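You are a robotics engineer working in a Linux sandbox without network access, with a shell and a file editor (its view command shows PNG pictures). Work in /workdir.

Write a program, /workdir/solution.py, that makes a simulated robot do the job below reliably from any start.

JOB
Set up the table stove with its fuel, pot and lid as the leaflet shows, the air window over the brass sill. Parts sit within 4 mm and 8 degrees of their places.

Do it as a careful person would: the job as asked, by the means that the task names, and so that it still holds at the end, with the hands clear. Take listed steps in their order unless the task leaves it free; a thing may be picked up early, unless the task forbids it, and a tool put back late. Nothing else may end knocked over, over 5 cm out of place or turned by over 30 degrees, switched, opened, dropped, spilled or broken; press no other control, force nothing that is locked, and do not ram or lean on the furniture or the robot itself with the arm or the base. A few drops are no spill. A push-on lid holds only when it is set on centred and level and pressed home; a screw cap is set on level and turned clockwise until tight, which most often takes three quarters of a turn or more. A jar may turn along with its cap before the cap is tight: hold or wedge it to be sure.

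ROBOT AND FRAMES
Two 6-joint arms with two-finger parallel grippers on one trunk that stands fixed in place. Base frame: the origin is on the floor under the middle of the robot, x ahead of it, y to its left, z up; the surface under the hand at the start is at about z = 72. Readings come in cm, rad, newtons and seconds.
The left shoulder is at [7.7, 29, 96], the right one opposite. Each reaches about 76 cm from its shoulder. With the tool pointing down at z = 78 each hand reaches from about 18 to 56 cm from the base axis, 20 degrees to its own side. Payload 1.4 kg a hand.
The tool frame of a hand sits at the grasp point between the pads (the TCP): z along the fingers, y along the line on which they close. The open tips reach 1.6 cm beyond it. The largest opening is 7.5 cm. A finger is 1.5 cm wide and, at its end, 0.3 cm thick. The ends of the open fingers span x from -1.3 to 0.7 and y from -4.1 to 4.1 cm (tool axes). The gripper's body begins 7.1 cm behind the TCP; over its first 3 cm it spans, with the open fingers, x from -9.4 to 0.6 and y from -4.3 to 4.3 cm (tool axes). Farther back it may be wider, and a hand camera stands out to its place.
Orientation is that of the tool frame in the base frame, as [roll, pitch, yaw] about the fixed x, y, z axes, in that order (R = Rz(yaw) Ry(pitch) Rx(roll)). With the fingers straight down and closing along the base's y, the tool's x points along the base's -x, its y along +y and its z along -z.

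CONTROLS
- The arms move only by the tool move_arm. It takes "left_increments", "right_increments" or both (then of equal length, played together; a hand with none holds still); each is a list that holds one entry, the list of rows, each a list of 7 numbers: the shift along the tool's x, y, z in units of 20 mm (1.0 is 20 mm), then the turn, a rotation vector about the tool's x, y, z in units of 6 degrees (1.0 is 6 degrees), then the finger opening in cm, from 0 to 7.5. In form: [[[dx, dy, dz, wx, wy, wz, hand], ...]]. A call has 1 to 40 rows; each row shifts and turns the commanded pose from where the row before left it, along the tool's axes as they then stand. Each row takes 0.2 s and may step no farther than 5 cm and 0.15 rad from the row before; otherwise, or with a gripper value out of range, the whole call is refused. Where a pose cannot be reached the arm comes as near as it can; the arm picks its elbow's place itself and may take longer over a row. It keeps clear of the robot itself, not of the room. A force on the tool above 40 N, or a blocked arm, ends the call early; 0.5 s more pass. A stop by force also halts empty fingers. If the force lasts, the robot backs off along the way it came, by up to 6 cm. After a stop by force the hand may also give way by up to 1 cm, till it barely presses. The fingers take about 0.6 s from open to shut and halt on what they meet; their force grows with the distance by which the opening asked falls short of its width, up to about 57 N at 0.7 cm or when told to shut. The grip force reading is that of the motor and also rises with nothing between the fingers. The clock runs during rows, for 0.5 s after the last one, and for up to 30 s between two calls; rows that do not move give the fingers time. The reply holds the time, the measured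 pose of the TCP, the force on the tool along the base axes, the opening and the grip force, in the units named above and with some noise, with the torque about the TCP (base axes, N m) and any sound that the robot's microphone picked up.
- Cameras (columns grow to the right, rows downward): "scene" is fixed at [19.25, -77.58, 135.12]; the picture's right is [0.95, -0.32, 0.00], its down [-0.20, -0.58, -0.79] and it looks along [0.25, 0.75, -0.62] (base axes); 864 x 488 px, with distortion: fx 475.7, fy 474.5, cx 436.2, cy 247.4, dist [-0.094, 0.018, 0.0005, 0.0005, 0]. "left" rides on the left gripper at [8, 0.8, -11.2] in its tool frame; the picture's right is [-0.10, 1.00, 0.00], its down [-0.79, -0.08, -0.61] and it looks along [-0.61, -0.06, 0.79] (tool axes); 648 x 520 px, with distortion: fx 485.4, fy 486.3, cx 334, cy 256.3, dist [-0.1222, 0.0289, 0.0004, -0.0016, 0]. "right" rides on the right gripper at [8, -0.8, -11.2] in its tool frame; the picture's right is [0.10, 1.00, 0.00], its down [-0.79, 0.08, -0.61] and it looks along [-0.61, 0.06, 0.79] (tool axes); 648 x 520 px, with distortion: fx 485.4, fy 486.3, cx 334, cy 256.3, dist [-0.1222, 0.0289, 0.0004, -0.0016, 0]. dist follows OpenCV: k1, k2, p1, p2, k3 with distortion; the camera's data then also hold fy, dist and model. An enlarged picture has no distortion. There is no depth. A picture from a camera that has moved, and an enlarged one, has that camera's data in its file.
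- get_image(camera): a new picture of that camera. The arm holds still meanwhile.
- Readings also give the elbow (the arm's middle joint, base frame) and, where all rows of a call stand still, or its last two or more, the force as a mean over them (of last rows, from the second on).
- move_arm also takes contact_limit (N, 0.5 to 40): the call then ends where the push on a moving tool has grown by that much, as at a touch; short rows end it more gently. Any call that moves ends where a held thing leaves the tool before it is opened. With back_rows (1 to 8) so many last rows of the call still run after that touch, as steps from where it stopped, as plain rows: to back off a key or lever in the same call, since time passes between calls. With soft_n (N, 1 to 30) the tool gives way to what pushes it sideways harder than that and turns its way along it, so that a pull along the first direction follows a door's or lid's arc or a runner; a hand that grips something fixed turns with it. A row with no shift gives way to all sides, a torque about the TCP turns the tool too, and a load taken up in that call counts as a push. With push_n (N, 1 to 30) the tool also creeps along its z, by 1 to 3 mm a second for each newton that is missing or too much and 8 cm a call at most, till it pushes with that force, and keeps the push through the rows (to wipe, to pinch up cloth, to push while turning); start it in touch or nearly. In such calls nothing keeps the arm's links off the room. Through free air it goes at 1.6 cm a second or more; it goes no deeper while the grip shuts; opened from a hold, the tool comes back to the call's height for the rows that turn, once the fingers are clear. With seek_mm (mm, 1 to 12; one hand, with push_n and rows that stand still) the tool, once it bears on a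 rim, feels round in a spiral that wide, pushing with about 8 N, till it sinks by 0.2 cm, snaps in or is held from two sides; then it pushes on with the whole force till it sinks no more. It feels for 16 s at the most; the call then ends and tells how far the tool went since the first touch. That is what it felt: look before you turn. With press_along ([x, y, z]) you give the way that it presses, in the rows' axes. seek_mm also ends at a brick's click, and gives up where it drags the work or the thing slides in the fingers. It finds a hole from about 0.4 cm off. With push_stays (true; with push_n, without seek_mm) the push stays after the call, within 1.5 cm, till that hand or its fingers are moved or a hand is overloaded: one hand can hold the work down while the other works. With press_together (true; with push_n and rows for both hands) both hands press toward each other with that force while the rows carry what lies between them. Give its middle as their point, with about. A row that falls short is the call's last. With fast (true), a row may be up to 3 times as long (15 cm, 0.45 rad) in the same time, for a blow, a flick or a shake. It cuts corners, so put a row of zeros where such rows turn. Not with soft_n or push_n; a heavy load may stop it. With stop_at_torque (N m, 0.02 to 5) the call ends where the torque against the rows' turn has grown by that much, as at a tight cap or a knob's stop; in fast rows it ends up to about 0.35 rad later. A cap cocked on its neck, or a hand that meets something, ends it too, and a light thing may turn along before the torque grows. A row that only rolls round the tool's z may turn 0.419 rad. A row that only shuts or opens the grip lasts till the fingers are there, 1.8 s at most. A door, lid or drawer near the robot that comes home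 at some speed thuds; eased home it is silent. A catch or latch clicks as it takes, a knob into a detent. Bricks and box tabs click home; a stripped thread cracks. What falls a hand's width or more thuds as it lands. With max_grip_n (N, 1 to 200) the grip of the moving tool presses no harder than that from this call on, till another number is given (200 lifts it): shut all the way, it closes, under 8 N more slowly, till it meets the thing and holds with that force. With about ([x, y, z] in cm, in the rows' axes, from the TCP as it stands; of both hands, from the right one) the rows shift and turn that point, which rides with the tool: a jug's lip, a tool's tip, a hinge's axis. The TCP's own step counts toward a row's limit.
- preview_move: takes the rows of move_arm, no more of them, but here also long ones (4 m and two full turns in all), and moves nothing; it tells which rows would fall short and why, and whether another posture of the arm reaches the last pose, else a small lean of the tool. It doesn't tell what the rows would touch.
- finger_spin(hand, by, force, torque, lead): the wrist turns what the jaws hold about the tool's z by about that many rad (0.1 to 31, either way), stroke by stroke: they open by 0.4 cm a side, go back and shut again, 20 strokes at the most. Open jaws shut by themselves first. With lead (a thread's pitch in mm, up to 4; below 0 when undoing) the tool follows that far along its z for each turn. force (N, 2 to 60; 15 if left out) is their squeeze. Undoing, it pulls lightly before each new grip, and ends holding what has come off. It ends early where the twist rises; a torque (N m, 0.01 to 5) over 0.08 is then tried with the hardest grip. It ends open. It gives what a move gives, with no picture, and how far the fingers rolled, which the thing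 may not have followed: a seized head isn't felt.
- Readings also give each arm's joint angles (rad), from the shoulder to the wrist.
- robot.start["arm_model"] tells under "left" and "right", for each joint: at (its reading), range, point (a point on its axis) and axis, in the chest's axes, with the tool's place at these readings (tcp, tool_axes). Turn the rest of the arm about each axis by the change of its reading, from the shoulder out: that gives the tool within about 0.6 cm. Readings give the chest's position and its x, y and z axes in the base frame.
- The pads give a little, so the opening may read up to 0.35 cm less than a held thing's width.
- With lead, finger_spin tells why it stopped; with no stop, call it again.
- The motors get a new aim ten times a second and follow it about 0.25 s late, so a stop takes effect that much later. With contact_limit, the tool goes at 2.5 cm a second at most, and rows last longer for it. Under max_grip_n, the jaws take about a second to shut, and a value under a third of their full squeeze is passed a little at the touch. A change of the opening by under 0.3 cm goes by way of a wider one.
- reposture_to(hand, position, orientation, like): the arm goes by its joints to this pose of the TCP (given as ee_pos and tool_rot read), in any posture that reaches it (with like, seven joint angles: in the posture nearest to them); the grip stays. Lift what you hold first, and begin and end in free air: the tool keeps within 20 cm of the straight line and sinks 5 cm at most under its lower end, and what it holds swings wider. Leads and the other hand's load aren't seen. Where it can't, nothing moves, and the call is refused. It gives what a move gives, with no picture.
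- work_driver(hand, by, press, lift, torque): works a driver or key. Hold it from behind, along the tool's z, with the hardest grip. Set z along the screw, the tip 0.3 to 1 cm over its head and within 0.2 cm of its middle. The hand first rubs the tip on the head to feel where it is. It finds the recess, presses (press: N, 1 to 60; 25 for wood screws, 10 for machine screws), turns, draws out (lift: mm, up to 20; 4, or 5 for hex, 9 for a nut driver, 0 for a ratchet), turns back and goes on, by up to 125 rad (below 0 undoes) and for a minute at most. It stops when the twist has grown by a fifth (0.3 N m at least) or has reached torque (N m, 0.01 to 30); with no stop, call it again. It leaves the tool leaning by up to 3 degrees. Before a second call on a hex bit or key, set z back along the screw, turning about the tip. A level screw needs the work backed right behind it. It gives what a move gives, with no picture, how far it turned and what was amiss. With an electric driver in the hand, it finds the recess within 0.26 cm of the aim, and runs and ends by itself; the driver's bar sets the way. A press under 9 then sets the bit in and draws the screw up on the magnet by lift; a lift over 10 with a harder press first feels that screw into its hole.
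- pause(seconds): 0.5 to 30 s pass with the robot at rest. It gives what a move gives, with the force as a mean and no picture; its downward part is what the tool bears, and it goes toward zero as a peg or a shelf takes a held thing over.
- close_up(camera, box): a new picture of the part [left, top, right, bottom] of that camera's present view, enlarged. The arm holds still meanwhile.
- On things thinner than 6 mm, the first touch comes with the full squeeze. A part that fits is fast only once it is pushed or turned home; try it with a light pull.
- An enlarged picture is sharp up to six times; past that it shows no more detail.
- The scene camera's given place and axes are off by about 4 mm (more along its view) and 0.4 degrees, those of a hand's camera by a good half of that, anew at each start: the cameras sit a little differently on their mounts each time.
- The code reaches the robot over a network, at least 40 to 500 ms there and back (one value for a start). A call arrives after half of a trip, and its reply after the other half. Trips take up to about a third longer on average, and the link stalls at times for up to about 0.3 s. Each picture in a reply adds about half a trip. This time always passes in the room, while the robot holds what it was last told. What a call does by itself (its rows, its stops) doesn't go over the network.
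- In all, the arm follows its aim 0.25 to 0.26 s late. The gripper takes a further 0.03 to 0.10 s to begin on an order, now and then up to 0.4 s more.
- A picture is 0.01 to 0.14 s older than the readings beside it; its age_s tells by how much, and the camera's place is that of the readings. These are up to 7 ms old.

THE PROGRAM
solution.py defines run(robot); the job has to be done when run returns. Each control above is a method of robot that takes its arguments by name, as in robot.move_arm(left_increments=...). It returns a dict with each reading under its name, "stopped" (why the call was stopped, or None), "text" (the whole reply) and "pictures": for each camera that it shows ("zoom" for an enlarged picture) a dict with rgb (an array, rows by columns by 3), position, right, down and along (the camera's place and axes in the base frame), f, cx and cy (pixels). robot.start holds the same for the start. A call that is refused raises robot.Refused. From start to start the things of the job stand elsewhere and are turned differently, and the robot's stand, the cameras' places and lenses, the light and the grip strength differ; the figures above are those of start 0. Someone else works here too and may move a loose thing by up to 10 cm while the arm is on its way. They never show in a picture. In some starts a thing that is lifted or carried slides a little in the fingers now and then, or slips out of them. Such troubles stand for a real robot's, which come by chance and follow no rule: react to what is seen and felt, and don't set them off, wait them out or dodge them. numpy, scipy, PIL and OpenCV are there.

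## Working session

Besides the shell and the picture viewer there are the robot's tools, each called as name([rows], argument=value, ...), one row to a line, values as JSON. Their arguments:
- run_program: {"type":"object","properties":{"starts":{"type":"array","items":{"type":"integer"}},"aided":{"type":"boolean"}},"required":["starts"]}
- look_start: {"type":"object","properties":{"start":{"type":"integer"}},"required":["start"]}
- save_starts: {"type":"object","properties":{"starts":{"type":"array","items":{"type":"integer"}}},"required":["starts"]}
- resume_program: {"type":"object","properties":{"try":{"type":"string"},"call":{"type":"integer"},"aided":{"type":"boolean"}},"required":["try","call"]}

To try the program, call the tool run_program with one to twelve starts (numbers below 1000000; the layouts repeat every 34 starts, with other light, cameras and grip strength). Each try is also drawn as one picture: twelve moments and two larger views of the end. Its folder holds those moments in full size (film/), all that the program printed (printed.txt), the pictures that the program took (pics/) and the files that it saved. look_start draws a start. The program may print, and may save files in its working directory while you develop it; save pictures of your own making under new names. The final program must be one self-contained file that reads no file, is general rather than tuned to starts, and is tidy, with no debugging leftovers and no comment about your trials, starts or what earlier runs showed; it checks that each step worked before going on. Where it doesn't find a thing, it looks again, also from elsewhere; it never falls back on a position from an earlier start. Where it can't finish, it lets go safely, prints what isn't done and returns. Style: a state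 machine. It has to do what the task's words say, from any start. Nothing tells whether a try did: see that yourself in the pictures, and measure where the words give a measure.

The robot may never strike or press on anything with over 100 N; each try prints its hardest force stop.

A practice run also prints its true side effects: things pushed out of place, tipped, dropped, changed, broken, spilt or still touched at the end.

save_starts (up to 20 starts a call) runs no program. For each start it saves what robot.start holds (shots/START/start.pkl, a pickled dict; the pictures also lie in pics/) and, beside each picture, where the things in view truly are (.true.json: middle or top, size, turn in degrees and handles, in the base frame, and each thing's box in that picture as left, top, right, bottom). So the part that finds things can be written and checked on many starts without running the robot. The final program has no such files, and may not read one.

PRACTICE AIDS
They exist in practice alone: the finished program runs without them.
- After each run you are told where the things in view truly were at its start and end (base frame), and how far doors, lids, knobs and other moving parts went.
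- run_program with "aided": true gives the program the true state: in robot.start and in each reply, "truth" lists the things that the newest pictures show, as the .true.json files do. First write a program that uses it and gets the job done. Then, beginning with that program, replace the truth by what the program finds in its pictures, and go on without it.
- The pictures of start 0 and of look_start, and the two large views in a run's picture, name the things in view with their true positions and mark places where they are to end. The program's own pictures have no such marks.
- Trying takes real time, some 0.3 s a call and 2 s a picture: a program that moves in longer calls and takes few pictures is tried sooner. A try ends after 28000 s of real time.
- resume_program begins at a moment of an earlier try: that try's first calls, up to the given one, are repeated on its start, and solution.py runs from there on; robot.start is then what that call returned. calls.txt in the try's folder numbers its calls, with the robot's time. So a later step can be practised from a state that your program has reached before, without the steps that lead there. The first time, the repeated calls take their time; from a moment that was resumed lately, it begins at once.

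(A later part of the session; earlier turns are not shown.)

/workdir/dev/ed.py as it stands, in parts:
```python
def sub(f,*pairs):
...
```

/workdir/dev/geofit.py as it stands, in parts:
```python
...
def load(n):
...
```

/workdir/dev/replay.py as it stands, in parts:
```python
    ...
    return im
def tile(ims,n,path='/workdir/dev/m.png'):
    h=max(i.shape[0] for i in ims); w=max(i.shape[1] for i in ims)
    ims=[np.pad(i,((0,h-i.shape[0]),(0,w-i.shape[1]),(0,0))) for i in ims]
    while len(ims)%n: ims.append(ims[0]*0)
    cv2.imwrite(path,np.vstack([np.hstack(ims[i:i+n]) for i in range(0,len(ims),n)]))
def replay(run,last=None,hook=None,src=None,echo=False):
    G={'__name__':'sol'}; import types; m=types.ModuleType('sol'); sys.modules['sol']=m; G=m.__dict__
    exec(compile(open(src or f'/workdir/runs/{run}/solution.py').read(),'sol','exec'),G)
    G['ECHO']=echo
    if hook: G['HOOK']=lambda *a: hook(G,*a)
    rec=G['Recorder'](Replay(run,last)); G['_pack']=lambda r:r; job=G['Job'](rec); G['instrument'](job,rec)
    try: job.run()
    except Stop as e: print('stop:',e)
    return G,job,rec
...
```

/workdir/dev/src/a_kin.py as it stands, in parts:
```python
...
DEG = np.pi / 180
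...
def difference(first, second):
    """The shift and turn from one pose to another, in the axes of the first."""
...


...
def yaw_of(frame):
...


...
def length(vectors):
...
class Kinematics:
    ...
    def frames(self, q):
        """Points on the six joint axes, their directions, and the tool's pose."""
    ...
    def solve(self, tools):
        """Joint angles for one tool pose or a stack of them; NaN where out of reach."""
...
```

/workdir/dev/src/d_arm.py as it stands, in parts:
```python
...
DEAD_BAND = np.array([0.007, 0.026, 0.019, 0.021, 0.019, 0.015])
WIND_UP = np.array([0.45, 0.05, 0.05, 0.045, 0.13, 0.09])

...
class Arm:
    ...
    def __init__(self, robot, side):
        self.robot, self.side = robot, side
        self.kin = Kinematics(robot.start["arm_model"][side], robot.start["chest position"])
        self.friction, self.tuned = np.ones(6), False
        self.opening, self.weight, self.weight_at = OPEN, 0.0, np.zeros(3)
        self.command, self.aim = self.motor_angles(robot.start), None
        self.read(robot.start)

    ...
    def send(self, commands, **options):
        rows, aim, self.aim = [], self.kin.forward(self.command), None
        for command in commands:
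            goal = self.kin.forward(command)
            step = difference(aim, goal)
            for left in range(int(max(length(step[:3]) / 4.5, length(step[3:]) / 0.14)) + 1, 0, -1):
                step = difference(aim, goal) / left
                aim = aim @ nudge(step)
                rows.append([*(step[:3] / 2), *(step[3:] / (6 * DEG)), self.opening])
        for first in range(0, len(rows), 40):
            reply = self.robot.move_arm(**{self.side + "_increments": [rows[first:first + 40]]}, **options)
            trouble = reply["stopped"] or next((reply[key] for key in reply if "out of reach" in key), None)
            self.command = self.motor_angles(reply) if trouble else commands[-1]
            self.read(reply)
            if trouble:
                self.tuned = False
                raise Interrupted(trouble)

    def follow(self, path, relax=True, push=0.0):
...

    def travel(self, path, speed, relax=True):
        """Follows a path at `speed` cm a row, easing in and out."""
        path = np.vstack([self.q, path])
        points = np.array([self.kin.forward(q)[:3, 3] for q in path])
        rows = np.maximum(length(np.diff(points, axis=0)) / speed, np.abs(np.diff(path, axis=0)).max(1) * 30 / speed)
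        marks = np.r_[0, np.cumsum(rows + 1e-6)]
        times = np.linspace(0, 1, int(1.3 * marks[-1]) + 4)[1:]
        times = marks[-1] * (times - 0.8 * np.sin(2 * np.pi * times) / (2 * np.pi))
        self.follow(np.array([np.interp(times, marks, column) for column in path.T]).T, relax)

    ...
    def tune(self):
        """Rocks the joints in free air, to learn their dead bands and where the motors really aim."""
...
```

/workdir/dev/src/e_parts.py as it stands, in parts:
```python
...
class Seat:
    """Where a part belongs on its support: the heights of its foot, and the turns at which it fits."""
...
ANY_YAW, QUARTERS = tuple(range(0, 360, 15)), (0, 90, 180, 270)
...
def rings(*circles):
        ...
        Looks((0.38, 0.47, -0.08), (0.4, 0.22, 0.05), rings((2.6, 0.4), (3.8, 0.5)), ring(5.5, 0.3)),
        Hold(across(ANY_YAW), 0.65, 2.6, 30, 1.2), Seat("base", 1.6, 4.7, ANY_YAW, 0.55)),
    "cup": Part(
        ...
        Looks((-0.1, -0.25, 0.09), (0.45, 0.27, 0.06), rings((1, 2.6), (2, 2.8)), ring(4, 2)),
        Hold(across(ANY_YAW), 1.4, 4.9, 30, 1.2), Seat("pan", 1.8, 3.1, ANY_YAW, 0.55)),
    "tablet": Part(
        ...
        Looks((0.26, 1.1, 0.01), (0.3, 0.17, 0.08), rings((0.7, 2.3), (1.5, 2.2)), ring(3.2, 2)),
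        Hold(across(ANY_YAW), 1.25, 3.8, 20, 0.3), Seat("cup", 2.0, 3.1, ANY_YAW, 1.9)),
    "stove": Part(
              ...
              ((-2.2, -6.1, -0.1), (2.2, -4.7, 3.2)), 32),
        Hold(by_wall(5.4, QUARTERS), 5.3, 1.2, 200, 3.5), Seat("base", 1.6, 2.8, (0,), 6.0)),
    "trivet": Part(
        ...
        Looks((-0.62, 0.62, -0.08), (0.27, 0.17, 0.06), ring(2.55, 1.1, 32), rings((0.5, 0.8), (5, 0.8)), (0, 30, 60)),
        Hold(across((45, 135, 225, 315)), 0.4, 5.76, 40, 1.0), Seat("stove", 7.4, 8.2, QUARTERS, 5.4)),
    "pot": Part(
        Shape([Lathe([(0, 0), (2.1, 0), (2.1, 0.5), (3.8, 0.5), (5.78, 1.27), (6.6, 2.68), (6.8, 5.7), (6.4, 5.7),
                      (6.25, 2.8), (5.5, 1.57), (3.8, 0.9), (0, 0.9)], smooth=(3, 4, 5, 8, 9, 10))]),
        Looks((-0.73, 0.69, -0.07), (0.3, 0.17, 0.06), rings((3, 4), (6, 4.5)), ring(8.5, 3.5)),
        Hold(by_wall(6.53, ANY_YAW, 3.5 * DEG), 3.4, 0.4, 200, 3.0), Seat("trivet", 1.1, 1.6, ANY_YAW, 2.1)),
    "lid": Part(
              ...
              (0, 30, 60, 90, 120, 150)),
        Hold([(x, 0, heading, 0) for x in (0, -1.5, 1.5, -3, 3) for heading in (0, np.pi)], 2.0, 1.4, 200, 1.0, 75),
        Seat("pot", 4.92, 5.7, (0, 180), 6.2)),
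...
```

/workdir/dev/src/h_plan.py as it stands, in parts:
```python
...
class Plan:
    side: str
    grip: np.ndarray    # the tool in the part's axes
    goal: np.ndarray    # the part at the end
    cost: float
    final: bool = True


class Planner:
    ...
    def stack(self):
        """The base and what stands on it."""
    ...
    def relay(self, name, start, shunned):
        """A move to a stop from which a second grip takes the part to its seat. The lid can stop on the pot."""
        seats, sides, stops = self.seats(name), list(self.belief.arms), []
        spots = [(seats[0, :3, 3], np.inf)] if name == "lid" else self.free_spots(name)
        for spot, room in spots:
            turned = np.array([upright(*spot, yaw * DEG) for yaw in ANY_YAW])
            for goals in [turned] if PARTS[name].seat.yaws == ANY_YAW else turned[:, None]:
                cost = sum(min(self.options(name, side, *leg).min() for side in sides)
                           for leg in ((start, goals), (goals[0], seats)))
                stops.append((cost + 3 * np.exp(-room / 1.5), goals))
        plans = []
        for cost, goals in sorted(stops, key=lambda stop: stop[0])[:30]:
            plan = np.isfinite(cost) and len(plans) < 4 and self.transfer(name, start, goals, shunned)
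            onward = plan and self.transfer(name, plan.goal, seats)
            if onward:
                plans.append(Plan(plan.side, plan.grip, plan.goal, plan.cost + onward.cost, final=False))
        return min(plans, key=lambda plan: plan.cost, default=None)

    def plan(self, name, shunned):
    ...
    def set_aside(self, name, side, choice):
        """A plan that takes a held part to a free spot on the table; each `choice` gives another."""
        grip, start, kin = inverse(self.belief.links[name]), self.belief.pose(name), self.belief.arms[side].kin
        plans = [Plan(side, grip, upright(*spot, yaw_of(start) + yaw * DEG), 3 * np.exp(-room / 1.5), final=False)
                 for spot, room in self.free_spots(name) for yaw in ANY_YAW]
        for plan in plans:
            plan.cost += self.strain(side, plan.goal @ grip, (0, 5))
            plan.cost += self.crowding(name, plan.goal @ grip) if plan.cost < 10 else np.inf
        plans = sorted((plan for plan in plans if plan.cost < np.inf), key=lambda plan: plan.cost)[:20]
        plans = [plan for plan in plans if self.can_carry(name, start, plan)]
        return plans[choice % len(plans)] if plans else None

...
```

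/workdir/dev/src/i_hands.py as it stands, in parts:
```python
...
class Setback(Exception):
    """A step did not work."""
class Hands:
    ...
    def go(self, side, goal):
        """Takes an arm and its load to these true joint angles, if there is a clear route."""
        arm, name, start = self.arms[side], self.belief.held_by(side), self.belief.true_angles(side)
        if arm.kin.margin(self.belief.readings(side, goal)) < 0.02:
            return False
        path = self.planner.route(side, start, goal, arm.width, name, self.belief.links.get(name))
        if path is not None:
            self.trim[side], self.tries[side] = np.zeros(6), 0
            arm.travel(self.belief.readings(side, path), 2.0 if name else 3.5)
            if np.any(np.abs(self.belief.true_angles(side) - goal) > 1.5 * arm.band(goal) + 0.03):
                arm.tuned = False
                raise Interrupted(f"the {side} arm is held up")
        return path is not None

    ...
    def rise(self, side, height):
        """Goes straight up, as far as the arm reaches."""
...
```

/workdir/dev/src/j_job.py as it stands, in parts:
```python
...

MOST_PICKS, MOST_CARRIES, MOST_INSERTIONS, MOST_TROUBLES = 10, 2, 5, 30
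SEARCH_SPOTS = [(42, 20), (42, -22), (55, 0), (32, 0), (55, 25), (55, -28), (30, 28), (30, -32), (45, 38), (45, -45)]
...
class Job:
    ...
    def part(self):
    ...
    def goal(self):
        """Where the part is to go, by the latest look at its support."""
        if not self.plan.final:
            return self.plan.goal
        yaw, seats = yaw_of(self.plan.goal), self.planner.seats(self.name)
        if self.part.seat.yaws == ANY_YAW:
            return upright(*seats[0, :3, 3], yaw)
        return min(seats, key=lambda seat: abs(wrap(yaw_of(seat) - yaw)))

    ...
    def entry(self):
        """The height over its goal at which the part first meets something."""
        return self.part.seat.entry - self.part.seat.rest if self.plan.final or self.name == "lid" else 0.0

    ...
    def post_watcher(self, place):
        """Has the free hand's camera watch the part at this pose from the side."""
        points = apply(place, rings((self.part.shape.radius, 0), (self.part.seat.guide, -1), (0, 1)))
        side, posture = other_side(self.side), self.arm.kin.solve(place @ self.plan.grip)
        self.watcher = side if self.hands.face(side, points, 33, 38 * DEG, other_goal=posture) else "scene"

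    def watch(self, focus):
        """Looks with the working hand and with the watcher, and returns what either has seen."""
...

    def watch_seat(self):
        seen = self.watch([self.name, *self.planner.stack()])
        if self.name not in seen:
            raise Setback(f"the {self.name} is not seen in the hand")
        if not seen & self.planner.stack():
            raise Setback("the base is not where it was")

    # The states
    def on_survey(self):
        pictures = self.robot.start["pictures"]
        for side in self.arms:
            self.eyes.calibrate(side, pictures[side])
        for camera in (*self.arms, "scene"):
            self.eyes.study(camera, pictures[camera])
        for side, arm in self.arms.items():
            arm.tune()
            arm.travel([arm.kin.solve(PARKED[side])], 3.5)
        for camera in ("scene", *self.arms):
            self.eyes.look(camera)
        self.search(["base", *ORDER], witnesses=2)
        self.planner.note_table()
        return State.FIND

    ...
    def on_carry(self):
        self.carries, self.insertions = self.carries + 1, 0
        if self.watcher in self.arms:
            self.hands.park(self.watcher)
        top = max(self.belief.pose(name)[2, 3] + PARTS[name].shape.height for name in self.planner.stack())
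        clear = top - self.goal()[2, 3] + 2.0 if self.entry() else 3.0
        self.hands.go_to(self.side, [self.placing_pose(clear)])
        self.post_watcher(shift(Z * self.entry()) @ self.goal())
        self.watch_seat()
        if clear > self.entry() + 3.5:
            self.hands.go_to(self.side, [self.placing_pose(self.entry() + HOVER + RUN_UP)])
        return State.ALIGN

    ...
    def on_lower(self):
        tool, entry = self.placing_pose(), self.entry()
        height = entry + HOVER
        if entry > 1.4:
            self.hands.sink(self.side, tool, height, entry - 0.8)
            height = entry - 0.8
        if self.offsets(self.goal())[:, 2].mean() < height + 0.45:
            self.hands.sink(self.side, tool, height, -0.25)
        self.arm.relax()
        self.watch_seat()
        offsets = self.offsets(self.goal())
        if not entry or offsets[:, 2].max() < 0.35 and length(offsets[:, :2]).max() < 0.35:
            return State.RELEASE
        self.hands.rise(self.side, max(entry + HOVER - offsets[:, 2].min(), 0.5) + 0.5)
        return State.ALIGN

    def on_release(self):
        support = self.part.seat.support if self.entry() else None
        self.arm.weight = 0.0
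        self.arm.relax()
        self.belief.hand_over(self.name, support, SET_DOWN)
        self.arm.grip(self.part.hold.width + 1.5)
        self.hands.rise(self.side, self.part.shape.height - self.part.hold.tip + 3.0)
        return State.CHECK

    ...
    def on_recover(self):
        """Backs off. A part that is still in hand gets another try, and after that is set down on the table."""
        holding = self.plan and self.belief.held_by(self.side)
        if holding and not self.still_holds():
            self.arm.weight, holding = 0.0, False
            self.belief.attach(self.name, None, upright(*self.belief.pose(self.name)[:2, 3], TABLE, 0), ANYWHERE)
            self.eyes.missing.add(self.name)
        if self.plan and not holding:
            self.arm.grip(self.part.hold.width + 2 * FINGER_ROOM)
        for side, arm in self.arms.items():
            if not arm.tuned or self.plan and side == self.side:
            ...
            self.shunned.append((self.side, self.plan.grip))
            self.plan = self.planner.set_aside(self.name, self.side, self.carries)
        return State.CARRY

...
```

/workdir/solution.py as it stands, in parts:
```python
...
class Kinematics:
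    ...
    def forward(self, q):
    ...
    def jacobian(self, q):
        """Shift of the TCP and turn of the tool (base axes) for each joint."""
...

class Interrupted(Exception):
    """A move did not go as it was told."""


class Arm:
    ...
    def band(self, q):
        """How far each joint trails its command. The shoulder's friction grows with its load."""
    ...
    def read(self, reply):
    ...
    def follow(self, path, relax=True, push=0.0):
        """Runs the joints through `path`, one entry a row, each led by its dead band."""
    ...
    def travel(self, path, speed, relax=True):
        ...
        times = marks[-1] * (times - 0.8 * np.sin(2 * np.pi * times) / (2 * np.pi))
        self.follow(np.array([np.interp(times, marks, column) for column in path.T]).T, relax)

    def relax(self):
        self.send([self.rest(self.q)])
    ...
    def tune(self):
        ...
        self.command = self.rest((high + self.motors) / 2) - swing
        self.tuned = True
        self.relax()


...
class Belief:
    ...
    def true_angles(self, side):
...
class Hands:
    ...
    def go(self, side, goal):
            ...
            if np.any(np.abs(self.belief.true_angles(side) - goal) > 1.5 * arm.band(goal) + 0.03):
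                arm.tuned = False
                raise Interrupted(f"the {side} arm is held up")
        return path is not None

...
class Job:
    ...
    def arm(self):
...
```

```bash
cd /workdir; export OMP_NUM_THREADS=1 OPENBLAS_NUM_THREADS=1; cat > dev/t_calls.py <<'E'
import sys,pickle,numpy as np
np.set_printoptions(precision=3,suppress=True,linewidth=200)
log=pickle.load(open(f'/workdir/runs/{sys.argv[1]}/record.pkl','rb'))
for a in sys.argv[2:]:
    lo,hi=(list(map(int,a.split('-')))*2)[:2]
    for i in range(lo,hi+1):
        n,k,r=log[i]
        if isinstance(r,str): print(i,n,'REFUSED',r); continue
        if n!='move_arm': print(i,n,k, [(x['name'][:9],x['centre'],x.get('tilt')) for x in (r.get('truth') or []) if len(sys.argv)<4 or True][:9]); continue
        s='left' if 'left_increments' in k else 'right'; rows=np.array(k[s+'_increments'][0])
        print(i,s,len(rows),'rows open',rows[-1,6],{a:b for a,b in k.items() if 'incr' not in a},'t',r['t'],'pos',r[s+'_ee_pos'],'w',r[s+'_width'],'gf',r[s+'_grasp_force'],'F',r[s+'_ft_force'],'q',r[s+'_joint angles'],r['stopped'] or '',[ (kk,r[kk]) for kk in r if kk not in log[0][2] and kk not in('truth',)])
E
python3 dev/t_calls.py 014_start4 495-504 941-943 | cut -c1-420; echo; python3 dev/t_calls.py 014_start1 412-417 984-990 1029-1033| cut -c1-420
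```

```text
495 get_image {'camera': 'right'} [('slate sto', [52.0, -6.0, 74.3], 0), ('round ash', [52.0, -6.1, 74.5], 0), ('brass fir', [52.1, -6.0, 76.9], 0), ('blue fuel', [52.2, -6.0, 78.6], 0), ('clay stov', [51.9, -6.0, 77.7], 0), ('iron cros', [51.9, -6.0, 81.8], 0), ('black ste', [51.9, -6.1, 84.8], 0), ('wooden po', [57.0, -32.9, 73.9], 0), ('leaflet', [81.1, 0.2, 85.3], 0)]
496 right 4 rows open 0.0 {'max_grip_n': 200} t 1220.5 pos [59.0, -33.9, 75.8] w 1.35 gf 56.8 F [-3.0, 0.6, -0.4] q [-0.047, 0.831, 0.0, 1.791, -0.284, 1.7, 0.157]  [('left_mean force', [-0.54, -1.09, -0.75]), ('right_mean force', [-2.1, -0.08, 0.32]), ("right joints allow a turn about the tool's z of", [1.92, -2.269])]
497 right 9 rows open 0.0 {} t 1223.2 pos [59.43, -33.88, 79.31] w 0.0 gf 39.8 F [0.0, 0.3, 0.2] q [-0.045, 0.745, 0.0, 1.789, -0.223, 1.7, 0.159] stopped in row 9 (right hand): the held thing left the tool; the commanded pose is now the measured one [("right joints allow a turn about the tool's z of", [1.92, -2.269]), ('stopped in row 9 (right hand)', 'the held thing left the tool; the commanded pose is now the meas
498 right 4 rows open 3.3 {'max_grip_n': 200} t 1225.0 pos [59.43, -33.86, 79.31] w 3.3 gf 0.1 F [0.8, -0.4, -0.1] q [-0.045, 0.745, 0.0, 1.789, -0.223, 1.7, 0.159]  [('left_mean force', [-0.1, 0.09, 0.12]), ('right_mean force', [0.5, 0.07, -0.09]), ("right joints allow a turn about the tool's z of", [1.92, -2.269])]
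499 right 15 rows open 3.3 {} t 1228.8 pos [59.25, -33.8, 85.71] w 3.3 gf 0.1 F [1.4, -0.4, -1.2] q [-0.044, 0.6, 0.0, 1.728, -0.005, 1.702, 0.159]  [("right joints allow a turn about the tool's z of", [1.92, -2.269])]
500 right 11 rows open 3.3 {} t 1231.8 pos [57.62, -33.61, 83.03] w 3.3 gf 0.2 F [0.0, 0.1, 2.6] q [-0.035, 0.63, 0.0, 1.756, 0.016, 1.726, 0.173]  [('left_mean force', [-0.22, -0.19, 0.34]), ('right_mean force', [0.09, -0.42, 1.69]), ("right joints allow a turn about the tool's z of", [1.92, -2.269])]
501 right 8 rows open 3.3 {} t 1234.2 pos [60.16, -33.68, 87.73] w 3.3 gf 0.0 F [-0.3, 1.0, -2.5] q [-0.045, 0.574, 0.0, 1.719, -0.024, 1.686, 0.147]  [('left_mean force', [0.35, 0.2, 0.08]), ('right_mean force', [0.0, 0.43, -2.53]), ("right joints allow a turn about the tool's z of", [1.92, -2.094])]
502 right 1 rows open 3.3 {} t 1235.2 pos [60.17, -33.54, 87.65] w 3.3 gf 0.1 F [1.5, 0.3, 0.1] q [-0.04, 0.576, 0.0, 1.721, -0.026, 1.689, 0.147]  [("right joints allow a turn about the tool's z of", [1.92, -2.269])]
503 right 17 rows open 3.3 {} t 1239.6 pos [48.21, -31.86, 95.0] w 3.3 gf 0.1 F [0.3, 0.4, -0.1] q [-0.059, 0.438, 0.0, 1.405, 0.962, 1.532, 0.007]  [("right joints allow a turn about the tool's z of", [2.094, -2.094])]
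504 get_image {'camera': 'right'} [('slate sto', [52.0, -6.0, 74.3], 0), ('round ash', [52.0, -6.1, 74.5], 0), ('brass fir', [52.1, -6.0, 76.9], 0), ('blue fuel', [52.2, -6.0, 78.6], 0), ('clay stov', [51.9, -6.0, 77.7], 0), ('iron cros', [51.9, -6.0, 81.8], 0), ('black ste', [51.9, -6.1, 84.8], 0), ('wooden po', [57.6, -33.2, 73.9], 0)]
941 get_image {'camera': 'right'} [('slate sto', [52.0, -6.0, 74.3], 0), ('round ash', [52.0, -6.1, 74.5], 0), ('brass fir', [52.1, -6.0, 76.9], 0), ('blue fuel', [52.2, -6.0, 78.6], 0), ('clay stov', [51.9, -6.0, 77.7], 0), ('iron cros', [51.9, -6.0, 81.8], 0), ('black ste', [51.9, -6.1, 84.8], 0), ('wooden po', [57.1, -33.5, 73.9], 0), ('leaflet', [81.1, 0.2, 85.3], 0)]
942 right 4 rows open 0.0 {'max_grip_n': 200} t 2316.2 pos [56.67, -33.65, 76.01] w 1.35 gf 57.1 F [0.2, -0.4, -0.3] q [-0.045, 0.777, 0.0, 1.824, -0.176, 1.7, 0.188]  [('left_mean force', [0.15, 0.34, -0.25]), ('right_mean force', [0.28, -0.31, 0.25]), ("right joints allow a turn about the tool's z of", [1.92, -2.269])]
943 right 9 rows open 0.0 {} t 2319.3 pos [57.36, -34.26, 79.56] w 0.0 gf 39.0 F [0.2, -0.5, 0.7] q [-0.058, 0.698, 0.0, 1.806, -0.11, 1.698, 0.188] stopped in row 9 (right hand): the held thing left the tool; the commanded pose is now the measured one [("right joints allow a turn about the tool's z of", [1.92, -2.269]), ('stopped in row 9 (right hand)', 'the held thing left the tool; the commanded pose is now the me

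412 right 1 rows open 0.0 {} t 939.3 pos [36.71, 21.46, 84.16] w 1.37 gf 51.0 F [3.0, 3.4, -0.7] q [1.009, 0.829, 0.0, 1.442, -0.017, 1.464, -0.079]  [("right joints allow a turn about the tool's z of", [2.094, -1.92])]
413 right 34 rows open 0.0 {} t 946.9 pos [54.02, -7.4, 93.1] w 1.37 gf 50.7 F [-1.5, 0.0, -1.2] q [0.272, 0.899, 0.0, 0.819, 1.148, 0.785, -1.215]  [("right joints allow a turn about the tool's z of", [0.524, -0.698])]
414 right 18 rows open 0.0 {} t 951.1 pos [53.81, -7.53, 96.78] w 1.37 gf 51.2 F [1.9, 0.5, -0.6] q [0.271, 0.925, 0.0, 0.625, 1.311, 0.785, -1.215]  [("right joints allow a turn about the tool's z of", [0.175, -0.698])]
415 right 11 rows open 0.0 {} t 953.9 pos [52.76, -7.77, 94.2] w 1.37 gf 50.5 F [-1.5, -1.6, -0.4] q [0.276, 0.922, 0.0, 0.721, 1.286, 0.798, -1.21]  [('left_mean force', [-0.02, 0.05, -0.48]), ('right_mean force', [-0.84, -0.47, -0.08]), ("right joints allow a turn about the tool's z of", [0.524, -0.873])]
416 right 8 rows open 0.0 {} t 956.1 pos [54.65, -7.64, 99.8] w 1.37 gf 50.7 F [8.9, 1.5, 1.6] q [0.257, 0.84, 0.0, 0.691, 1.225, 0.756, -1.236]  [('left_mean force', [0.22, 0.11, -0.22]), ('right_mean force', [5.19, 1.26, -0.43]), ("right joints allow a turn about the tool's z of", [0.349, -0.698])]
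417 right 1 rows open 0.0 {} t 956.9 pos [54.63, -7.6, 99.74] w 1.37 gf 50.6 F [1.4, 0.7, -0.6] q [0.258, 0.841, 0.0, 0.691, 1.227, 0.756, -1.234]  [("right joints allow a turn about the tool's z of", [0.349, -0.698])]
984 right 13 rows open 0.0 {} t 2259.4 pos [54.42, -6.7, 94.85] w 1.37 gf 50.9 F [-0.7, 0.3, -0.3] q [0.265, 0.932, 0.0, 0.716, 1.196, 0.724, -1.183]  [("right joints allow a turn about the tool's z of", [0.349, -0.873])]
985 left 22 rows open 2.7 {} t 2265.8 pos [22.23, 42.08, 100.68] w 2.66 gf 0.1 F [-0.4, -0.3, -1.1] q [-0.595, -0.286, 0.0, 1.944, 1.351, 1.41, -0.963]  [("left joints allow a turn about the tool's z of", [1.047, -3.316])]
986 right 29 rows open 0.0 {} t 2272.3 pos [37.52, 17.44, 93.19] w 1.33 gf 50.8 F [1.1, -0.1, 0.1] q [0.913, 0.651, 0.0, 1.332, 0.358, 1.255, -0.264]  [("right joints allow a turn about the tool's z of", [2.269, -1.745])]
987 right 11 rows open 0.0 {} t 2275.1 pos [37.83, 17.78, 97.94] w 1.33 gf 51.1 F [0.8, 0.9, 0.4] q [0.911, 0.653, 0.0, 1.143, 0.543, 1.255, -0.264]  [("right joints allow a turn about the tool's z of", [2.269, -1.745])]
988 right 11 rows open 0.0 {} t 2277.9 pos [37.32, 17.53, 95.54] w 1.33 gf 51.1 F [-0.8, -2.1, -0.6] q [0.92, 0.696, 0.0, 1.127, 0.583, 1.276, -0.232]  [('left_mean force', [0.22, -0.58, -0.35]), ('right_mean force', [0.12, -0.41, 0.69]), ("right joints allow a turn about the tool's z of", [2.269, -1.745])]
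989 right 8 rows open 0.0 {} t 2280.1 pos [38.61, 18.37, 99.28] w 1.33 gf 51.2 F [0.4, 1.8, -2.9] q [0.906, 0.682, 0.0, 1.052, 0.583, 1.25, -0.272]  [('left_mean force', [0.35, -0.06, -0.79]), ('right_mean force', [0.26, 0.77, -3.1]), ("right joints allow a turn about the tool's z of", [2.269, -1.745])]
990 right 1 rows open 0.0 {} t 2280.9 pos [38.39, 18.49, 99.19] w 1.33 gf 51.8 F [-1.1, -2.6, -2.3] q [0.911, 0.684, 0.0, 1.052, 0.585, 1.25, -0.272]  [("right joints allow a turn about the tool's z of", [2.269, -1.745])]
1029 right 34 rows open 2.9 {} t 2366.4 pos [22.41, -41.5, 100.35] w 2.95 gf 0.0 F [-0.2, 0.5, -1.0] q [-0.588, -0.276, 0.0, 1.948, 1.353, 1.389, -0.932]  [("right joints allow a turn about the tool's z of", [3.316, -1.047])]
1030 left 4 rows open 3.3 {'max_grip_n': 200} t 2368.1 pos [30.79, 32.77, 85.45] w 3.28 gf 0.0 F [-1.6, 0.6, 0.2] q [-0.45, 0.003, 0.0, 2.419, 0.684, 0.808, -1.571]  [('left_mean force', [-0.21, 0.08, -0.09]), ('right_mean force', [-0.28, 0.89, -1.29]), ("left joints allow a turn about the tool's z of", [0.349, -3.84])]
1031 left 39 rows open 3.3 {} t 2376.5 pos [29.52, 15.2, 84.75] w 3.28 gf 0.0 F [0.1, 0.0, -0.2] q [0.885, 0.112, 0.0, 2.354, 0.552, 2.358, 1.26]  [("left joints allow a turn about the tool's z of", [3.142, -0.698])]
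1032 left 4 rows open 3.3 {'max_grip_n': 200} t 2377.9 pos [29.51, 15.19, 84.75] w 3.28 gf 0.0 F [2.0, 0.4, 0.2] q [0.885, 0.112, 0.0, 2.354, 0.552, 2.358, 1.26]  [('left_mean force', [0.83, 0.08, 0.11]), ('right_mean force', [-0.12, 0.8, -0.68]), ("left joints allow a turn about the tool's z of", [3.142, -0.698])]
1033 left 17 rows open 3.3 {} t 2381.9 pos [30.73, 15.82, 91.66] w 3.28 gf 0.0 F [-0.4, -1.2, -0.3] q [0.812, 0.047, 0.0, 2.096, 0.904, 2.306, 1.126]  [("left joints allow a turn about the tool's z of", [3.316, -0.873])]
```

```bash
cd /workdir; export OMP_NUM_THREADS=1 OPENBLAS_NUM_THREADS=1; sed -n 85,166p dev/src/a_kin.py; cat > dev/t_held.py <<'E'
import sys; sys.path.insert(0,'/workdir/dev')
from replay import *
run=sys.argv[1]; src=open(f'/workdir/runs/{run}/solution.py').read()
src=src.replace("""                arm.tuned = False
                raise Interrupted(f"the {side} arm is held up")""","""                arm.tuned = False
                print('HELD',side,'goal',goal,'miss',1e3*(self.belief.true_angles(side)-goal),'band',1e3*arm.band(goal),'cmd-motors',1e3*(arm.command-arm.motors),'motors',arm.motors,'pathend',1e3*(path[-1]-goal))
                raise Interrupted(f"the {side} arm is held up")""")
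open('/tmp/s.py','w').write(src)
replay(run,int(sys.argv[2]),None,'/tmp/s.py')
E
timeout 570 python3 dev/t_held.py 014_start1 1032 | grep -v Trouble
```

```text
def spread(sideways, upward, lean, yaw):
    """The covariance of a pose with these standard deviations."""
    return np.diag(np.array([sideways, sideways, upward, lean, lean, yaw]) ** 2)


# --------------------------------------------------------------------------------------
# Arm kinematics. Joints: base yaw, shoulder, elbow, wrist pitch, wrist swing, roll
# --------------------------------------------------------------------------------------

SHOULDER_OUT, UPPER_ARM, FOREARM, WRIST_DROP = 2.0, 26.4, np.array([24.5, 6.0]), 7.4
TCP_FROM_WRIST = np.array([4.4, 0.0, 16.63])
TOOL_DOWN = np.diag([-1.0, 1.0, -1.0])
JOINT_SLOTS = [0, 1, 3, 4, 5, 6]


class Kinematics:
    def __init__(self, model, chest):
        self.origin = np.array([*model["point"][0][:2], model["point"][1][2]]) + np.round(chest, 1)
        self.sign = np.sign(model["axis"][0][2])
        self.limits = np.array(model["range"])[JOINT_SLOTS]

    def frames(self, q):
        """Points on the six joint axes, their directions, and the tool's pose."""
        base = turn(Z * self.sign * q[0])
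        shoulder = self.origin + base @ X * SHOULDER_OUT
        elbow = shoulder + base @ turn(Y * q[1]) @ Z * UPPER_ARM
        knuckle = elbow + base @ turn(Y * (q[1] + q[2] - np.pi / 2)) @ [FOREARM[0], 0, FOREARM[1]]
        pitched = base @ turn(Y * (q[1] + q[2] + q[3] - np.pi))
        wrist = knuckle - pitched @ Z * WRIST_DROP
        swung = pitched @ turn(-X * self.sign * (q[4] - np.pi / 2))
        rot = swung @ turn(-Z * self.sign * q[5]) @ TOOL_DOWN
        points = np.array([self.origin, shoulder, elbow, knuckle, wrist, wrist])
        axes = np.array([Z * self.sign, base @ Y, base @ Y, base @ Y,
                         -self.sign * pitched @ X, -self.sign * swung @ Z])
        return points, axes, pose(rot, wrist + rot @ TCP_FROM_WRIST)

    def forward(self, q):
        return self.frames(q)[2]

    def jacobian(self, q):
        """Shift of the TCP and turn of the tool (base axes) for each joint."""
        points, axes, tool = self.frames(q)
        return np.vstack([np.cross(axes, tool[:3, 3] - points).T, axes.T])

    def solve(self, tools):
        """Joint angles for one tool pose or a stack of them; NaN where out of reach."""
        rot = tools[..., :3, :3] @ TOOL_DOWN
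        wrist = tools[..., :3, 3] - tools[..., :3, :3] @ TCP_FROM_WRIST - self.origin
        yaw = np.arctan2(wrist[..., 1], wrist[..., 0])
        cos, sin = np.cos(yaw)[..., None], np.sin(yaw)[..., None]
        outward = cos * rot[..., 0, :] + sin * rot[..., 1, :]
        sideways = cos * rot[..., 1, :] - sin * rot[..., 0, :]
        pitch = np.arctan2(outward[..., 2], rot[..., 2, 2])
        swing = -np.arcsin(np.clip(sideways[..., 2], -1, 1))
        roll = np.arctan2(sideways[..., 0], sideways[..., 1])
        out = length(wrist[..., :2]) - SHOULDER_OUT + WRIST_DROP * np.sin(pitch)
        up = wrist[..., 2] + WRIST_DROP * np.cos(pitch)
        forearm = length(FOREARM)
        with np.errstate(invalid="ignore"):
            bend = np.arccos((out ** 2 + up ** 2 - UPPER_ARM ** 2 - forearm ** 2) / (2 * UPPER_ARM * forearm))
        shoulder = np.arctan2(out, up) - np.arctan2(forearm * np.sin(bend), UPPER_ARM + forearm * np.cos(bend))
        elbow = bend + np.arctan2(FOREARM[1], FOREARM[0])
        return np.stack([self.sign * yaw, shoulder, elbow, pitch + np.pi - shoulder - elbow,
                         np.pi / 2 - self.sign * swing, -self.sign * roll], axis=-1)

    def margin(self, q):
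        """How far (rad) the joints stay from their ends and the elbow from being straight."""
        low = self.limits[:, 0].copy()
        low[2] = 0.45
        room = np.minimum(q - low, self.limits[:, 1] - q).min(axis=-1)
        return np.where(np.isnan(room), -1.0, room)

    def strain(self, q):
        """A cost that grows toward the ends of the joints' ranges, and is infinite at them."""
        margin = self.margin(q)
        return np.where(margin > 0.08, 4 * np.exp(-margin / 0.2) + 0.3 * (q[..., 4] - np.pi / 2) ** 2, np.inf)


def tool_pose(point, heading, tilt, bank=0.0):
    """The tool with its camera behind `heading` and its fingers leaning that way by `tilt`."""
    return pose(turn(Z * heading) @ turn(X * bank) @ turn(-Y * tilt) @ TOOL_DOWN, point)
HELD right goal [ 0.27  0.94  0.74  1.21  0.81 -1.21] miss [ -1.28 -34.14  71.87 -50.87 -10.16  -1.98] band [ 8.13 31.47 18.22 21.05 18.08 15.7 ] cmd-motors [  0.88  26.41 -74.24  44.1   -1.67   1.71] motors [ 0.27  0.9   0.82  1.15  0.78 -1.22] pathend [-0. -0.  0. -0. -0. -0.]
HELD right goal [ 0.91  0.64  1.37  0.31  1.27 -0.27] miss [  1.36  18.71 -48.6   57.34   3.77   7.56] band [ 7.28 23.02 20.81 14.03 15.88 17.74] cmd-motors [ -0.95 -24.6   41.98 -72.61  -6.23  -7.06] motors [ 0.91  0.65  1.33  0.36  1.26 -0.26] pathend [-0. -0.  0. -0. -0.  0.]
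HELD left goal [0.95 0.13 2.38 0.53 2.44 1.43] miss [ -75.79    2.79  -47.9    48.52  -88.45 -149.55] band [ 6.75 15.92 16.15 19.57 19.53 12.37] cmd-motors [ 71.08  -3.38  46.47 -47.12  84.75 147.55] motors [0.88 0.11 2.35 0.55 2.36 1.26] pathend [-0.  0.  0.  0. -0.  0.]
stop: end
```

```bash
cd /workdir; export OMP_NUM_THREADS=1 OPENBLAS_NUM_THREADS=1; cat > dev/t_miss.py <<'E'
import sys; sys.path.insert(0,'/workdir/dev')
from replay import *
run=sys.argv[1]; src=open(f'/workdir/runs/{run}/solution.py').read()
src=src.replace("""        self.follow(np.array([np.interp(times, marks, column) for column in path.T]).T, relax)
""","""        self.follow(np.array([np.interp(times, marks, column) for column in path.T]).T, relax)
        MISS.append((self.side,path[-1],self.q-path[-1],self.weight,marks[-1],self.kin.jacobian(path[-1]),self.kin.forward(path[-1]),np.array([np.interp(times, marks, column) for column in path.T]).T))
""").replace("        self.tuned = True\n","        self.tuned = True\n        MISS.append((self.side,None))\n").replace("class Interrupted","MISS=[]\nclass Interrupted")
open('/tmp/s%s.py'%run,'w').write(src)
G,job,rec=replay(run,int(sys.argv[2]),None,'/tmp/s%s.py'%run)
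pickle.dump(G['MISS'],open('/tmp/miss_%s.pkl'%run,'wb'))
E
(timeout 570 python3 dev/t_miss.py 014_start1 1032 | grep -v Trouble) & (timeout 570 python3 dev/t_miss.py 014_start4 900 | grep -v Trouble); wait
grep -n -A12 "LOWER \['pot'\]" runs/014_start*/log.txt | grep "offs\|look" | cut -c1-200
```

```text
stop: end
stop: end
runs/014_start1/log.txt-235-   offs mean [-0.06  0.04  1.09] max xy 0.07 z 1.08..1.10 trim [ -6.39   8.09 -14.32   4.26  -7.41  -5.89] F [-0.1, 0.6, -0.8]
runs/014_start1/log.txt-236-   look 235 right f485 po0.58/0.4 le0.77/0.3   rel [-0.07 -0.15 10.43] true [-0.1  0.  10.5] tilt 0.4/0
runs/014_start1/log.txt-237-   look 236 left f800 st0.68/0.3 po0.65/0.9   rel [-0.11 -0.11 10.43] true [-0.1  0.  10.5] tilt 0.3/0
runs/014_start1/log.txt-238-   offs mean [ 0.02 -0.06 -0.18] max xy 0.06 z -0.19..-0.17 trim [ -6.39   8.09 -14.32   4.26  -7.41  -5.89] F [1.0, 0.1, -2.7]
runs/014_start1/log.txt-241-   look 240 right f485 po0.67/0.5 le0.76/0.4   rel [-0.12 -0.19 10.48] true [-0.1  0.  10.5] tilt 0.4/0
runs/014_start1/log.txt-242-   look 241 left f1206 st0.64/0.2 po0.62/0.9   rel [-0.12 -0.13 10.43] true [-0.1  0.  10.5] tilt 0.2/0
runs/014_start1/log.txt-243-   offs mean [ 0.   -0.07 -0.18] max xy 0.07 z -0.19..-0.18 trim [ -6.39   8.09 -14.32   4.26  -7.41  -5.89] F [2.1, 0.6, 0.0]
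runs/014_start4/log.txt-242-   offs mean [-0.09 -0.02  0.86] max xy 0.09 z 0.86..0.87 trim [-6.22  2.09 -6.2   0.65 -4.18 -1.28] F [-0.9, 1.5, -2.0]
runs/014_start4/log.txt-243-   look 245 right f485 po0.60/0.4   rel [-0.    0.13 10.45] true [-0.1 -0.1 10.5] tilt 0.2/0
runs/014_start4/log.txt-244-   look 246 left f1025 st0.69/0.4 po0.64/0.6 li0.64/0.3   rel [-0.01  0.08 10.44] true [-0.1 -0.1 10.5] tilt 0.1/0
runs/014_start4/log.txt-245-   offs mean [-0.01  0.04 -0.11] max xy 0.05 z -0.12..-0.11 trim [-6.22  2.09 -6.2   0.65 -4.18 -1.28] F [0.0, 1.4, -0.8]
runs/014_start4/log.txt-248-   look 250 right f485 po0.73/0.5   rel [-0.01  0.12 10.45] true [-0.1 -0.1 10.5] tilt 0.1/0
runs/014_start4/log.txt-249-   look 251 left f1525 st0.64/0.3 po0.61/0.9   rel [-0.02  0.09 10.42] true [-0.1 -0.1 10.5] tilt 0.2/0
runs/014_start4/log.txt-250-   offs mean [-0.03  0.05 -0.13] max xy 0.06 z -0.14..-0.12 trim [-6.22  2.09 -6.2   0.65 -4.18 -1.28] F [1.8, 1.6, 0.4]
```

```bash
cd /workdir; export OMP_NUM_THREADS=1 OPENBLAS_NUM_THREADS=1; sed -n 1,84p dev/src/a_kin.py; cat > dev/t_miss2.py <<'E'
import pickle,numpy as np
np.set_printoptions(precision=1,suppress=True,linewidth=200)
for run in ('014_start1','014_start4'):
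  M=pickle.load(open(f'/tmp/miss_{run}.pkl','rb'))
  for side in ('left','right'):
    raw=[];res=[];craw=[];cres=[]
    R=np.diag(np.array([3,6,6,7,6,5])**2)*1e-6
    for m in M:
        if m[0]!=side: continue
        if m[1] is None: x=np.zeros(6);P=None;continue
        _,q,miss,w,n,J,T,path=m
        if n<2.5: continue
        A=np.eye(6); p=T[:3,3]-[40,0,85]; A[:3,3:]=-np.array([[0,-p[2],p[1]],[p[2],0,-p[0]],[-p[1],p[0],0]])
        H=np.linalg.solve(J,A)
        if P is None: P=np.linalg.inv(H)@R@np.linalg.inv(H).T*2
        r=miss-H@x; raw.append(miss);res.append(r);craw.append(J[:3]@miss);cres.append(J[:3]@r)
        K=P@H.T@np.linalg.inv(H@P@H.T+R); x=x+K@r; P=P-K@H@P+np.diag([.03,.03,.03,.0005,.0005,.0005])**2
    rms=lambda a:np.sqrt(np.mean(np.square(a),0))
    print(run,side,len(raw),'raw',1e3*rms(raw),10*rms(craw),'filtered',1e3*rms(res),10*rms(cres),'max',10*np.abs(craw).max(),10*np.abs(cres).max())
E
python3 dev/t_miss2.py
```

```text
# --------------------------------------------------------------------------------------
# Poses (4 x 4 matrices, cm and rad)
# --------------------------------------------------------------------------------------

X, Y, Z = np.eye(3)
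DEG = np.pi / 180


def pose(rot=None, pos=(0, 0, 0)):
    out = np.eye(4)
    if rot is not None:
        out[:3, :3] = rot
    out[:3, 3] = pos
    return out


def turn(vector):
    return cv2.Rodrigues(np.asarray(vector, float))[0]


def turn_vector(rot):
    return Rotation.from_matrix(rot).as_rotvec()


def shift(vector):
    return pose(None, vector)


def upright(x, y, z, yaw):
    return pose(turn(Z * yaw), (x, y, z))


def inverse(frame):
    return np.linalg.inv(frame)


def apply(frame, points):
    return np.asarray(points) @ frame[:3, :3].T + frame[:3, 3]


def nudge(step):
    return pose(turn(step[3:]), step[:3])


def difference(first, second):
    """The shift and turn from one pose to another, in the axes of the first."""
    rel = inverse(first) @ second
    return np.r_[rel[:3, 3], turn_vector(rel[:3, :3])]


def adjoint(frame):
    """Carries a small shift and turn out of the axes of this pose into those of its parent."""
    rot = frame[:3, :3]
    return np.block([[rot, np.cross(frame[:3, 3], rot.T).T], [np.zeros((3, 3)), rot]])


def yaw_of(frame):
    return np.arctan2(frame[1, 0] - frame[0, 1], frame[0, 0] + frame[1, 1])


def lean_of(frame):
    return np.arccos(np.clip(frame[2, 2], -1, 1))


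def wrap(angle, period=2 * np.pi):
    return (angle + period / 2) % period - period / 2


def unit(vectors):
    return vectors / (np.linalg.norm(vectors, axis=-1, keepdims=True) + 1e-12)


def length(vectors):
    return np.linalg.norm(vectors, axis=-1)


def ring(radius, height, count=16):
    angles = 2 * np.pi * np.arange(count) / count
    return np.c_[radius * np.cos(angles), radius * np.sin(angles), np.full(count, height)]


def grid(xs, ys, zs):
    return np.array(list(itertools.product(xs, ys, zs)), float)

014_start1 left 98 raw [ 8.9  7.5  8.2  7.8 10.4 15.5] [1.7 2.1 2.8] filtered [ 7.9  5.1  7.1  8.1 10.3 14.8] [1.3 2.1 2.5] max 9.308983641643831 9.99239681533834
014_start1 right 138 raw [ 4.  17.4 24.9 21.6  4.7  6.6] [2.8 1.7 6.4] filtered [ 3.4 12.1 11.8 12.6  4.6  5.7] [2.4 1.6 5.6] max 17.367004112345732 13.7716601498244
014_start4 left 69 raw [ 8.8  5.8 15.9 13.  10.4 10.9] [1.4 2.1 4.2] filtered [4.3 4.4 5.2 6.8 4.9 4.2] [1.3 1.6 2.6] max 6.157193429500671 6.452666445387203
014_start4 right 118 raw [ 6.2  7.   9.5 10.8  4.5  5.4] [1.7 3.1 2.9] filtered [4.  5.7 6.9 7.2 4.3 4.7] [1.7 1.9 2.7] max 8.885545665652991 8.282010225057173
```

```bash
cd /workdir; export OMP_NUM_THREADS=1 OPENBLAS_NUM_THREADS=1; cat dev/ed.py; cat > /tmp/e1.py <<'E'
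exec(open('/workdir/dev/ed.py').read())
sub('a_kin.py','''    def solve(self, tools):''','''    def screws(self, q):
        """The same for the point that rides with the tool and now lies at the base frame's origin."""
        points, axes, _ = self.frames(q)
        return np.vstack([np.cross(points, axes).T, axes.T])

    def solve(self, tools):''')
sub('d_arm.py','''WIND_UP = np''','''SCATTER = np.diag(np.array([0.003, 0.006, 0.006, 0.007, 0.006, 0.005]) ** 2)
WIND_UP = np''',
'''        self.friction, self.tuned = np.ones(6), False
''','''        self.friction, self.doubt = np.ones(6), None
''',
'''                self.tuned = False
                raise Interrupted(trouble)
''','''                self.set_doubt(np.diag(self.band(self.q) ** 2))
                raise Interrupted(trouble)

    def set_doubt(self, scatter):
        """Rows only add to the commanded pose, so an error in it stays with all later ones."""
        self.doubt = self.kin.screws(self.q) @ scatter @ self.kin.screws(self.q).T

    def learn(self, miss):
        """Takes the miss of a move through free air as a hint of where the motors really aim."""
        screws = self.kin.screws(self.q)
        doubt = np.linalg.solve(screws, np.linalg.solve(screws, self.doubt).T)
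        gain = doubt @ np.linalg.inv(doubt + SCATTER)
        self.command = self.command + gain @ miss
        self.set_doubt(doubt - gain @ doubt + SCATTER / 50)
''',
'''    def travel(self, path, speed, relax=True):
        """Follows a path at `speed` cm a row, easing in and out."""''','''    def travel(self, path, speed):
        """Follows a path through free air at `speed` cm a row, easing in and out."""''',
'''        self.follow(np.array([np.interp(times, marks, column) for column in path.T]).T, relax)
''','''        self.follow(np.array([np.interp(times, marks, column) for column in path.T]).T)
        miss = difference(self.kin.forward(self.q), self.kin.forward(path[-1]))
        if length(miss[:3]) > 3.0 or length(miss[3:]) > 10 * DEG:
            raise Interrupted(f"the {self.side} arm is held up")
        if marks[-1] > 2.5:
            self.learn(np.clip(self.q - path[-1], -2 * DEAD_BAND, 2 * DEAD_BAND))
''',
'''        self.tuned = True
''','''        self.set_doubt(2 * SCATTER)
''')
sub('i_hands.py','''            if np.any(np.abs(self.belief.true_angles(side) - goal) > 1.5 * arm.band(goal) + 0.03):
                arm.tuned = False
                raise Interrupted(f"the {side} arm is held up")
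''','')
sub('e_parts.py','0.65, 2.6, 30, 1.2)','0.65, 2.6, 30, 1.3)','1.4, 4.9, 30, 1.2)','1.4, 4.9, 30, 1.3)','3.8, 20, 0.3)','3.8, 20, 0.4)','1.2, 200, 3.5)','1.2, 200, 3.3)','5.76, 40, 1.0)','5.76, 40, 1.9)',
'0.4, 200, 3.0), Seat("trivet", 1.1,','0.5, 200, 3.4), Seat("trivet", 1.0,','(2.1, 0.5), (3.8, 0.5), (5.78','(2.1, 0.6), (3.8, 0.6), (5.78','1.4, 200, 1.0, 75)','1.4, 200, 1.1, 75)')
sub('h_plan.py','''    final: bool = True
''','''    seated: bool = True  # it ends on its support, not on the table
    final: bool = True   # and is turned as it should be
''',
'''plans.append(Plan(plan.side, plan.grip, plan.goal, plan.cost + onward.cost, final=False))''','''plans.append(Plan(plan.side, plan.grip, plan.goal, plan.cost + onward.cost, name == "lid", False))''',
'''3 * np.exp(-room / 1.5), final=False)''','''3 * np.exp(-room / 1.5), False, False)''')
sub('j_job.py','10, 2, 5, 30','8, 2, 5, 12',
'''        if not self.plan.final:
            return self.plan.goal
        yaw, seats = yaw_of(self.plan.goal), self.planner.seats(self.name)
        if self.part.seat.yaws == ANY_YAW:''','''        if not self.plan.seated:
            return self.plan.goal
        yaw, seats = yaw_of(self.plan.goal), self.planner.seats(self.name)
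        if self.part.seat.yaws == ANY_YAW or not self.plan.final:''',
'''if self.plan.final or self.name == "lid" else 0.0''','''if self.plan.seated else 0.0''',
'''    def watch_seat(self):
        seen = self.watch([self.name, *self.planner.stack()])
        if self.name not in seen:
            raise Setback(f"the {self.name} is not seen in the hand")
        if not seen & self.planner.stack():
            raise Setback("the base is not where it was")
''','''    def watch_seat(self):
        """Looks at the part in hand and at the stack, and tells whether the stack was seen."""
        seen = self.watch([self.name, *self.planner.stack()])
        if self.name not in seen:
            raise Setback(f"the {self.name} is not seen in the hand")
        return bool(seen & self.planner.stack())
''',
'''        self.watch_seat()
        if clear >''','''        if not self.watch_seat() and self.plan.seated:
            self.eyes.missing.add("base")
            raise Setback("the base is not where it was")
        if clear >''',
'''if self.entry() else 3.0''','''if self.plan.seated else 3.0''',
'''self.part.seat.support if self.entry() else None''','''self.part.seat.support if self.plan.seated else None''',
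'''        if not entry or offsets''','''        if not self.plan.seated or offsets''',
'''        for side, arm in self.arms.items():
            if not arm.tuned or self.plan and side == self.side:
                self.hands.rise(side, 4 if holding else 7)
            if not arm.tuned:
                arm.tune()
''','''        if self.plan:
            self.hands.rise(self.side, 4 if holding else 7)
''',
'''            self.plan = self.planner.set_aside(self.name, self.side, self.carries)
''','''            self.plan = self.planner.set_aside(self.name, self.side, self.carries) or self.plan
''',
'''rings((self.part.shape.radius, 0), (self.part.seat.guide, -1), (0, 1))''','''rings((self.part.shape.radius, 0), (self.part.seat.guide, -3), (0, 1))''')
E
python3 /tmp/e1.py && dev/build.sh && python3 -c "import ast;ast.parse(open('solution.py').read())" && grep -n "tuned" solution.py; cat dev/build.sh
```

```text
def sub(f,*pairs):
    p='/workdir/dev/'+f if f.startswith('tail') else '/workdir/dev/src/'+f; s=open(p).read()
    for a,b in zip(pairs[::2],pairs[1::2]):
        assert s.count(a)==1,(f,a,s.count(a)); s=s.replace(a,b)
    open(p,'w').write(s)
def between(f,a,b,new):
    p='/workdir/dev/src/'+f; s=open(p).read(); assert s.count(a)==1,(a,s.count(a)); i=s.index(a); j=s.index(b,i+len(a)) if b else len(s)
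    open(p,'w').write(s[:i]+new+s[j:])
#!/bin/bash
cd /workdir
cat dev/src/*.py > solution.py
if [ "$1" != "final" ]; then cat dev/tail.py $1 >> solution.py; fi
python -c "import ast;ast.parse(open('/workdir/solution.py').read())"
```

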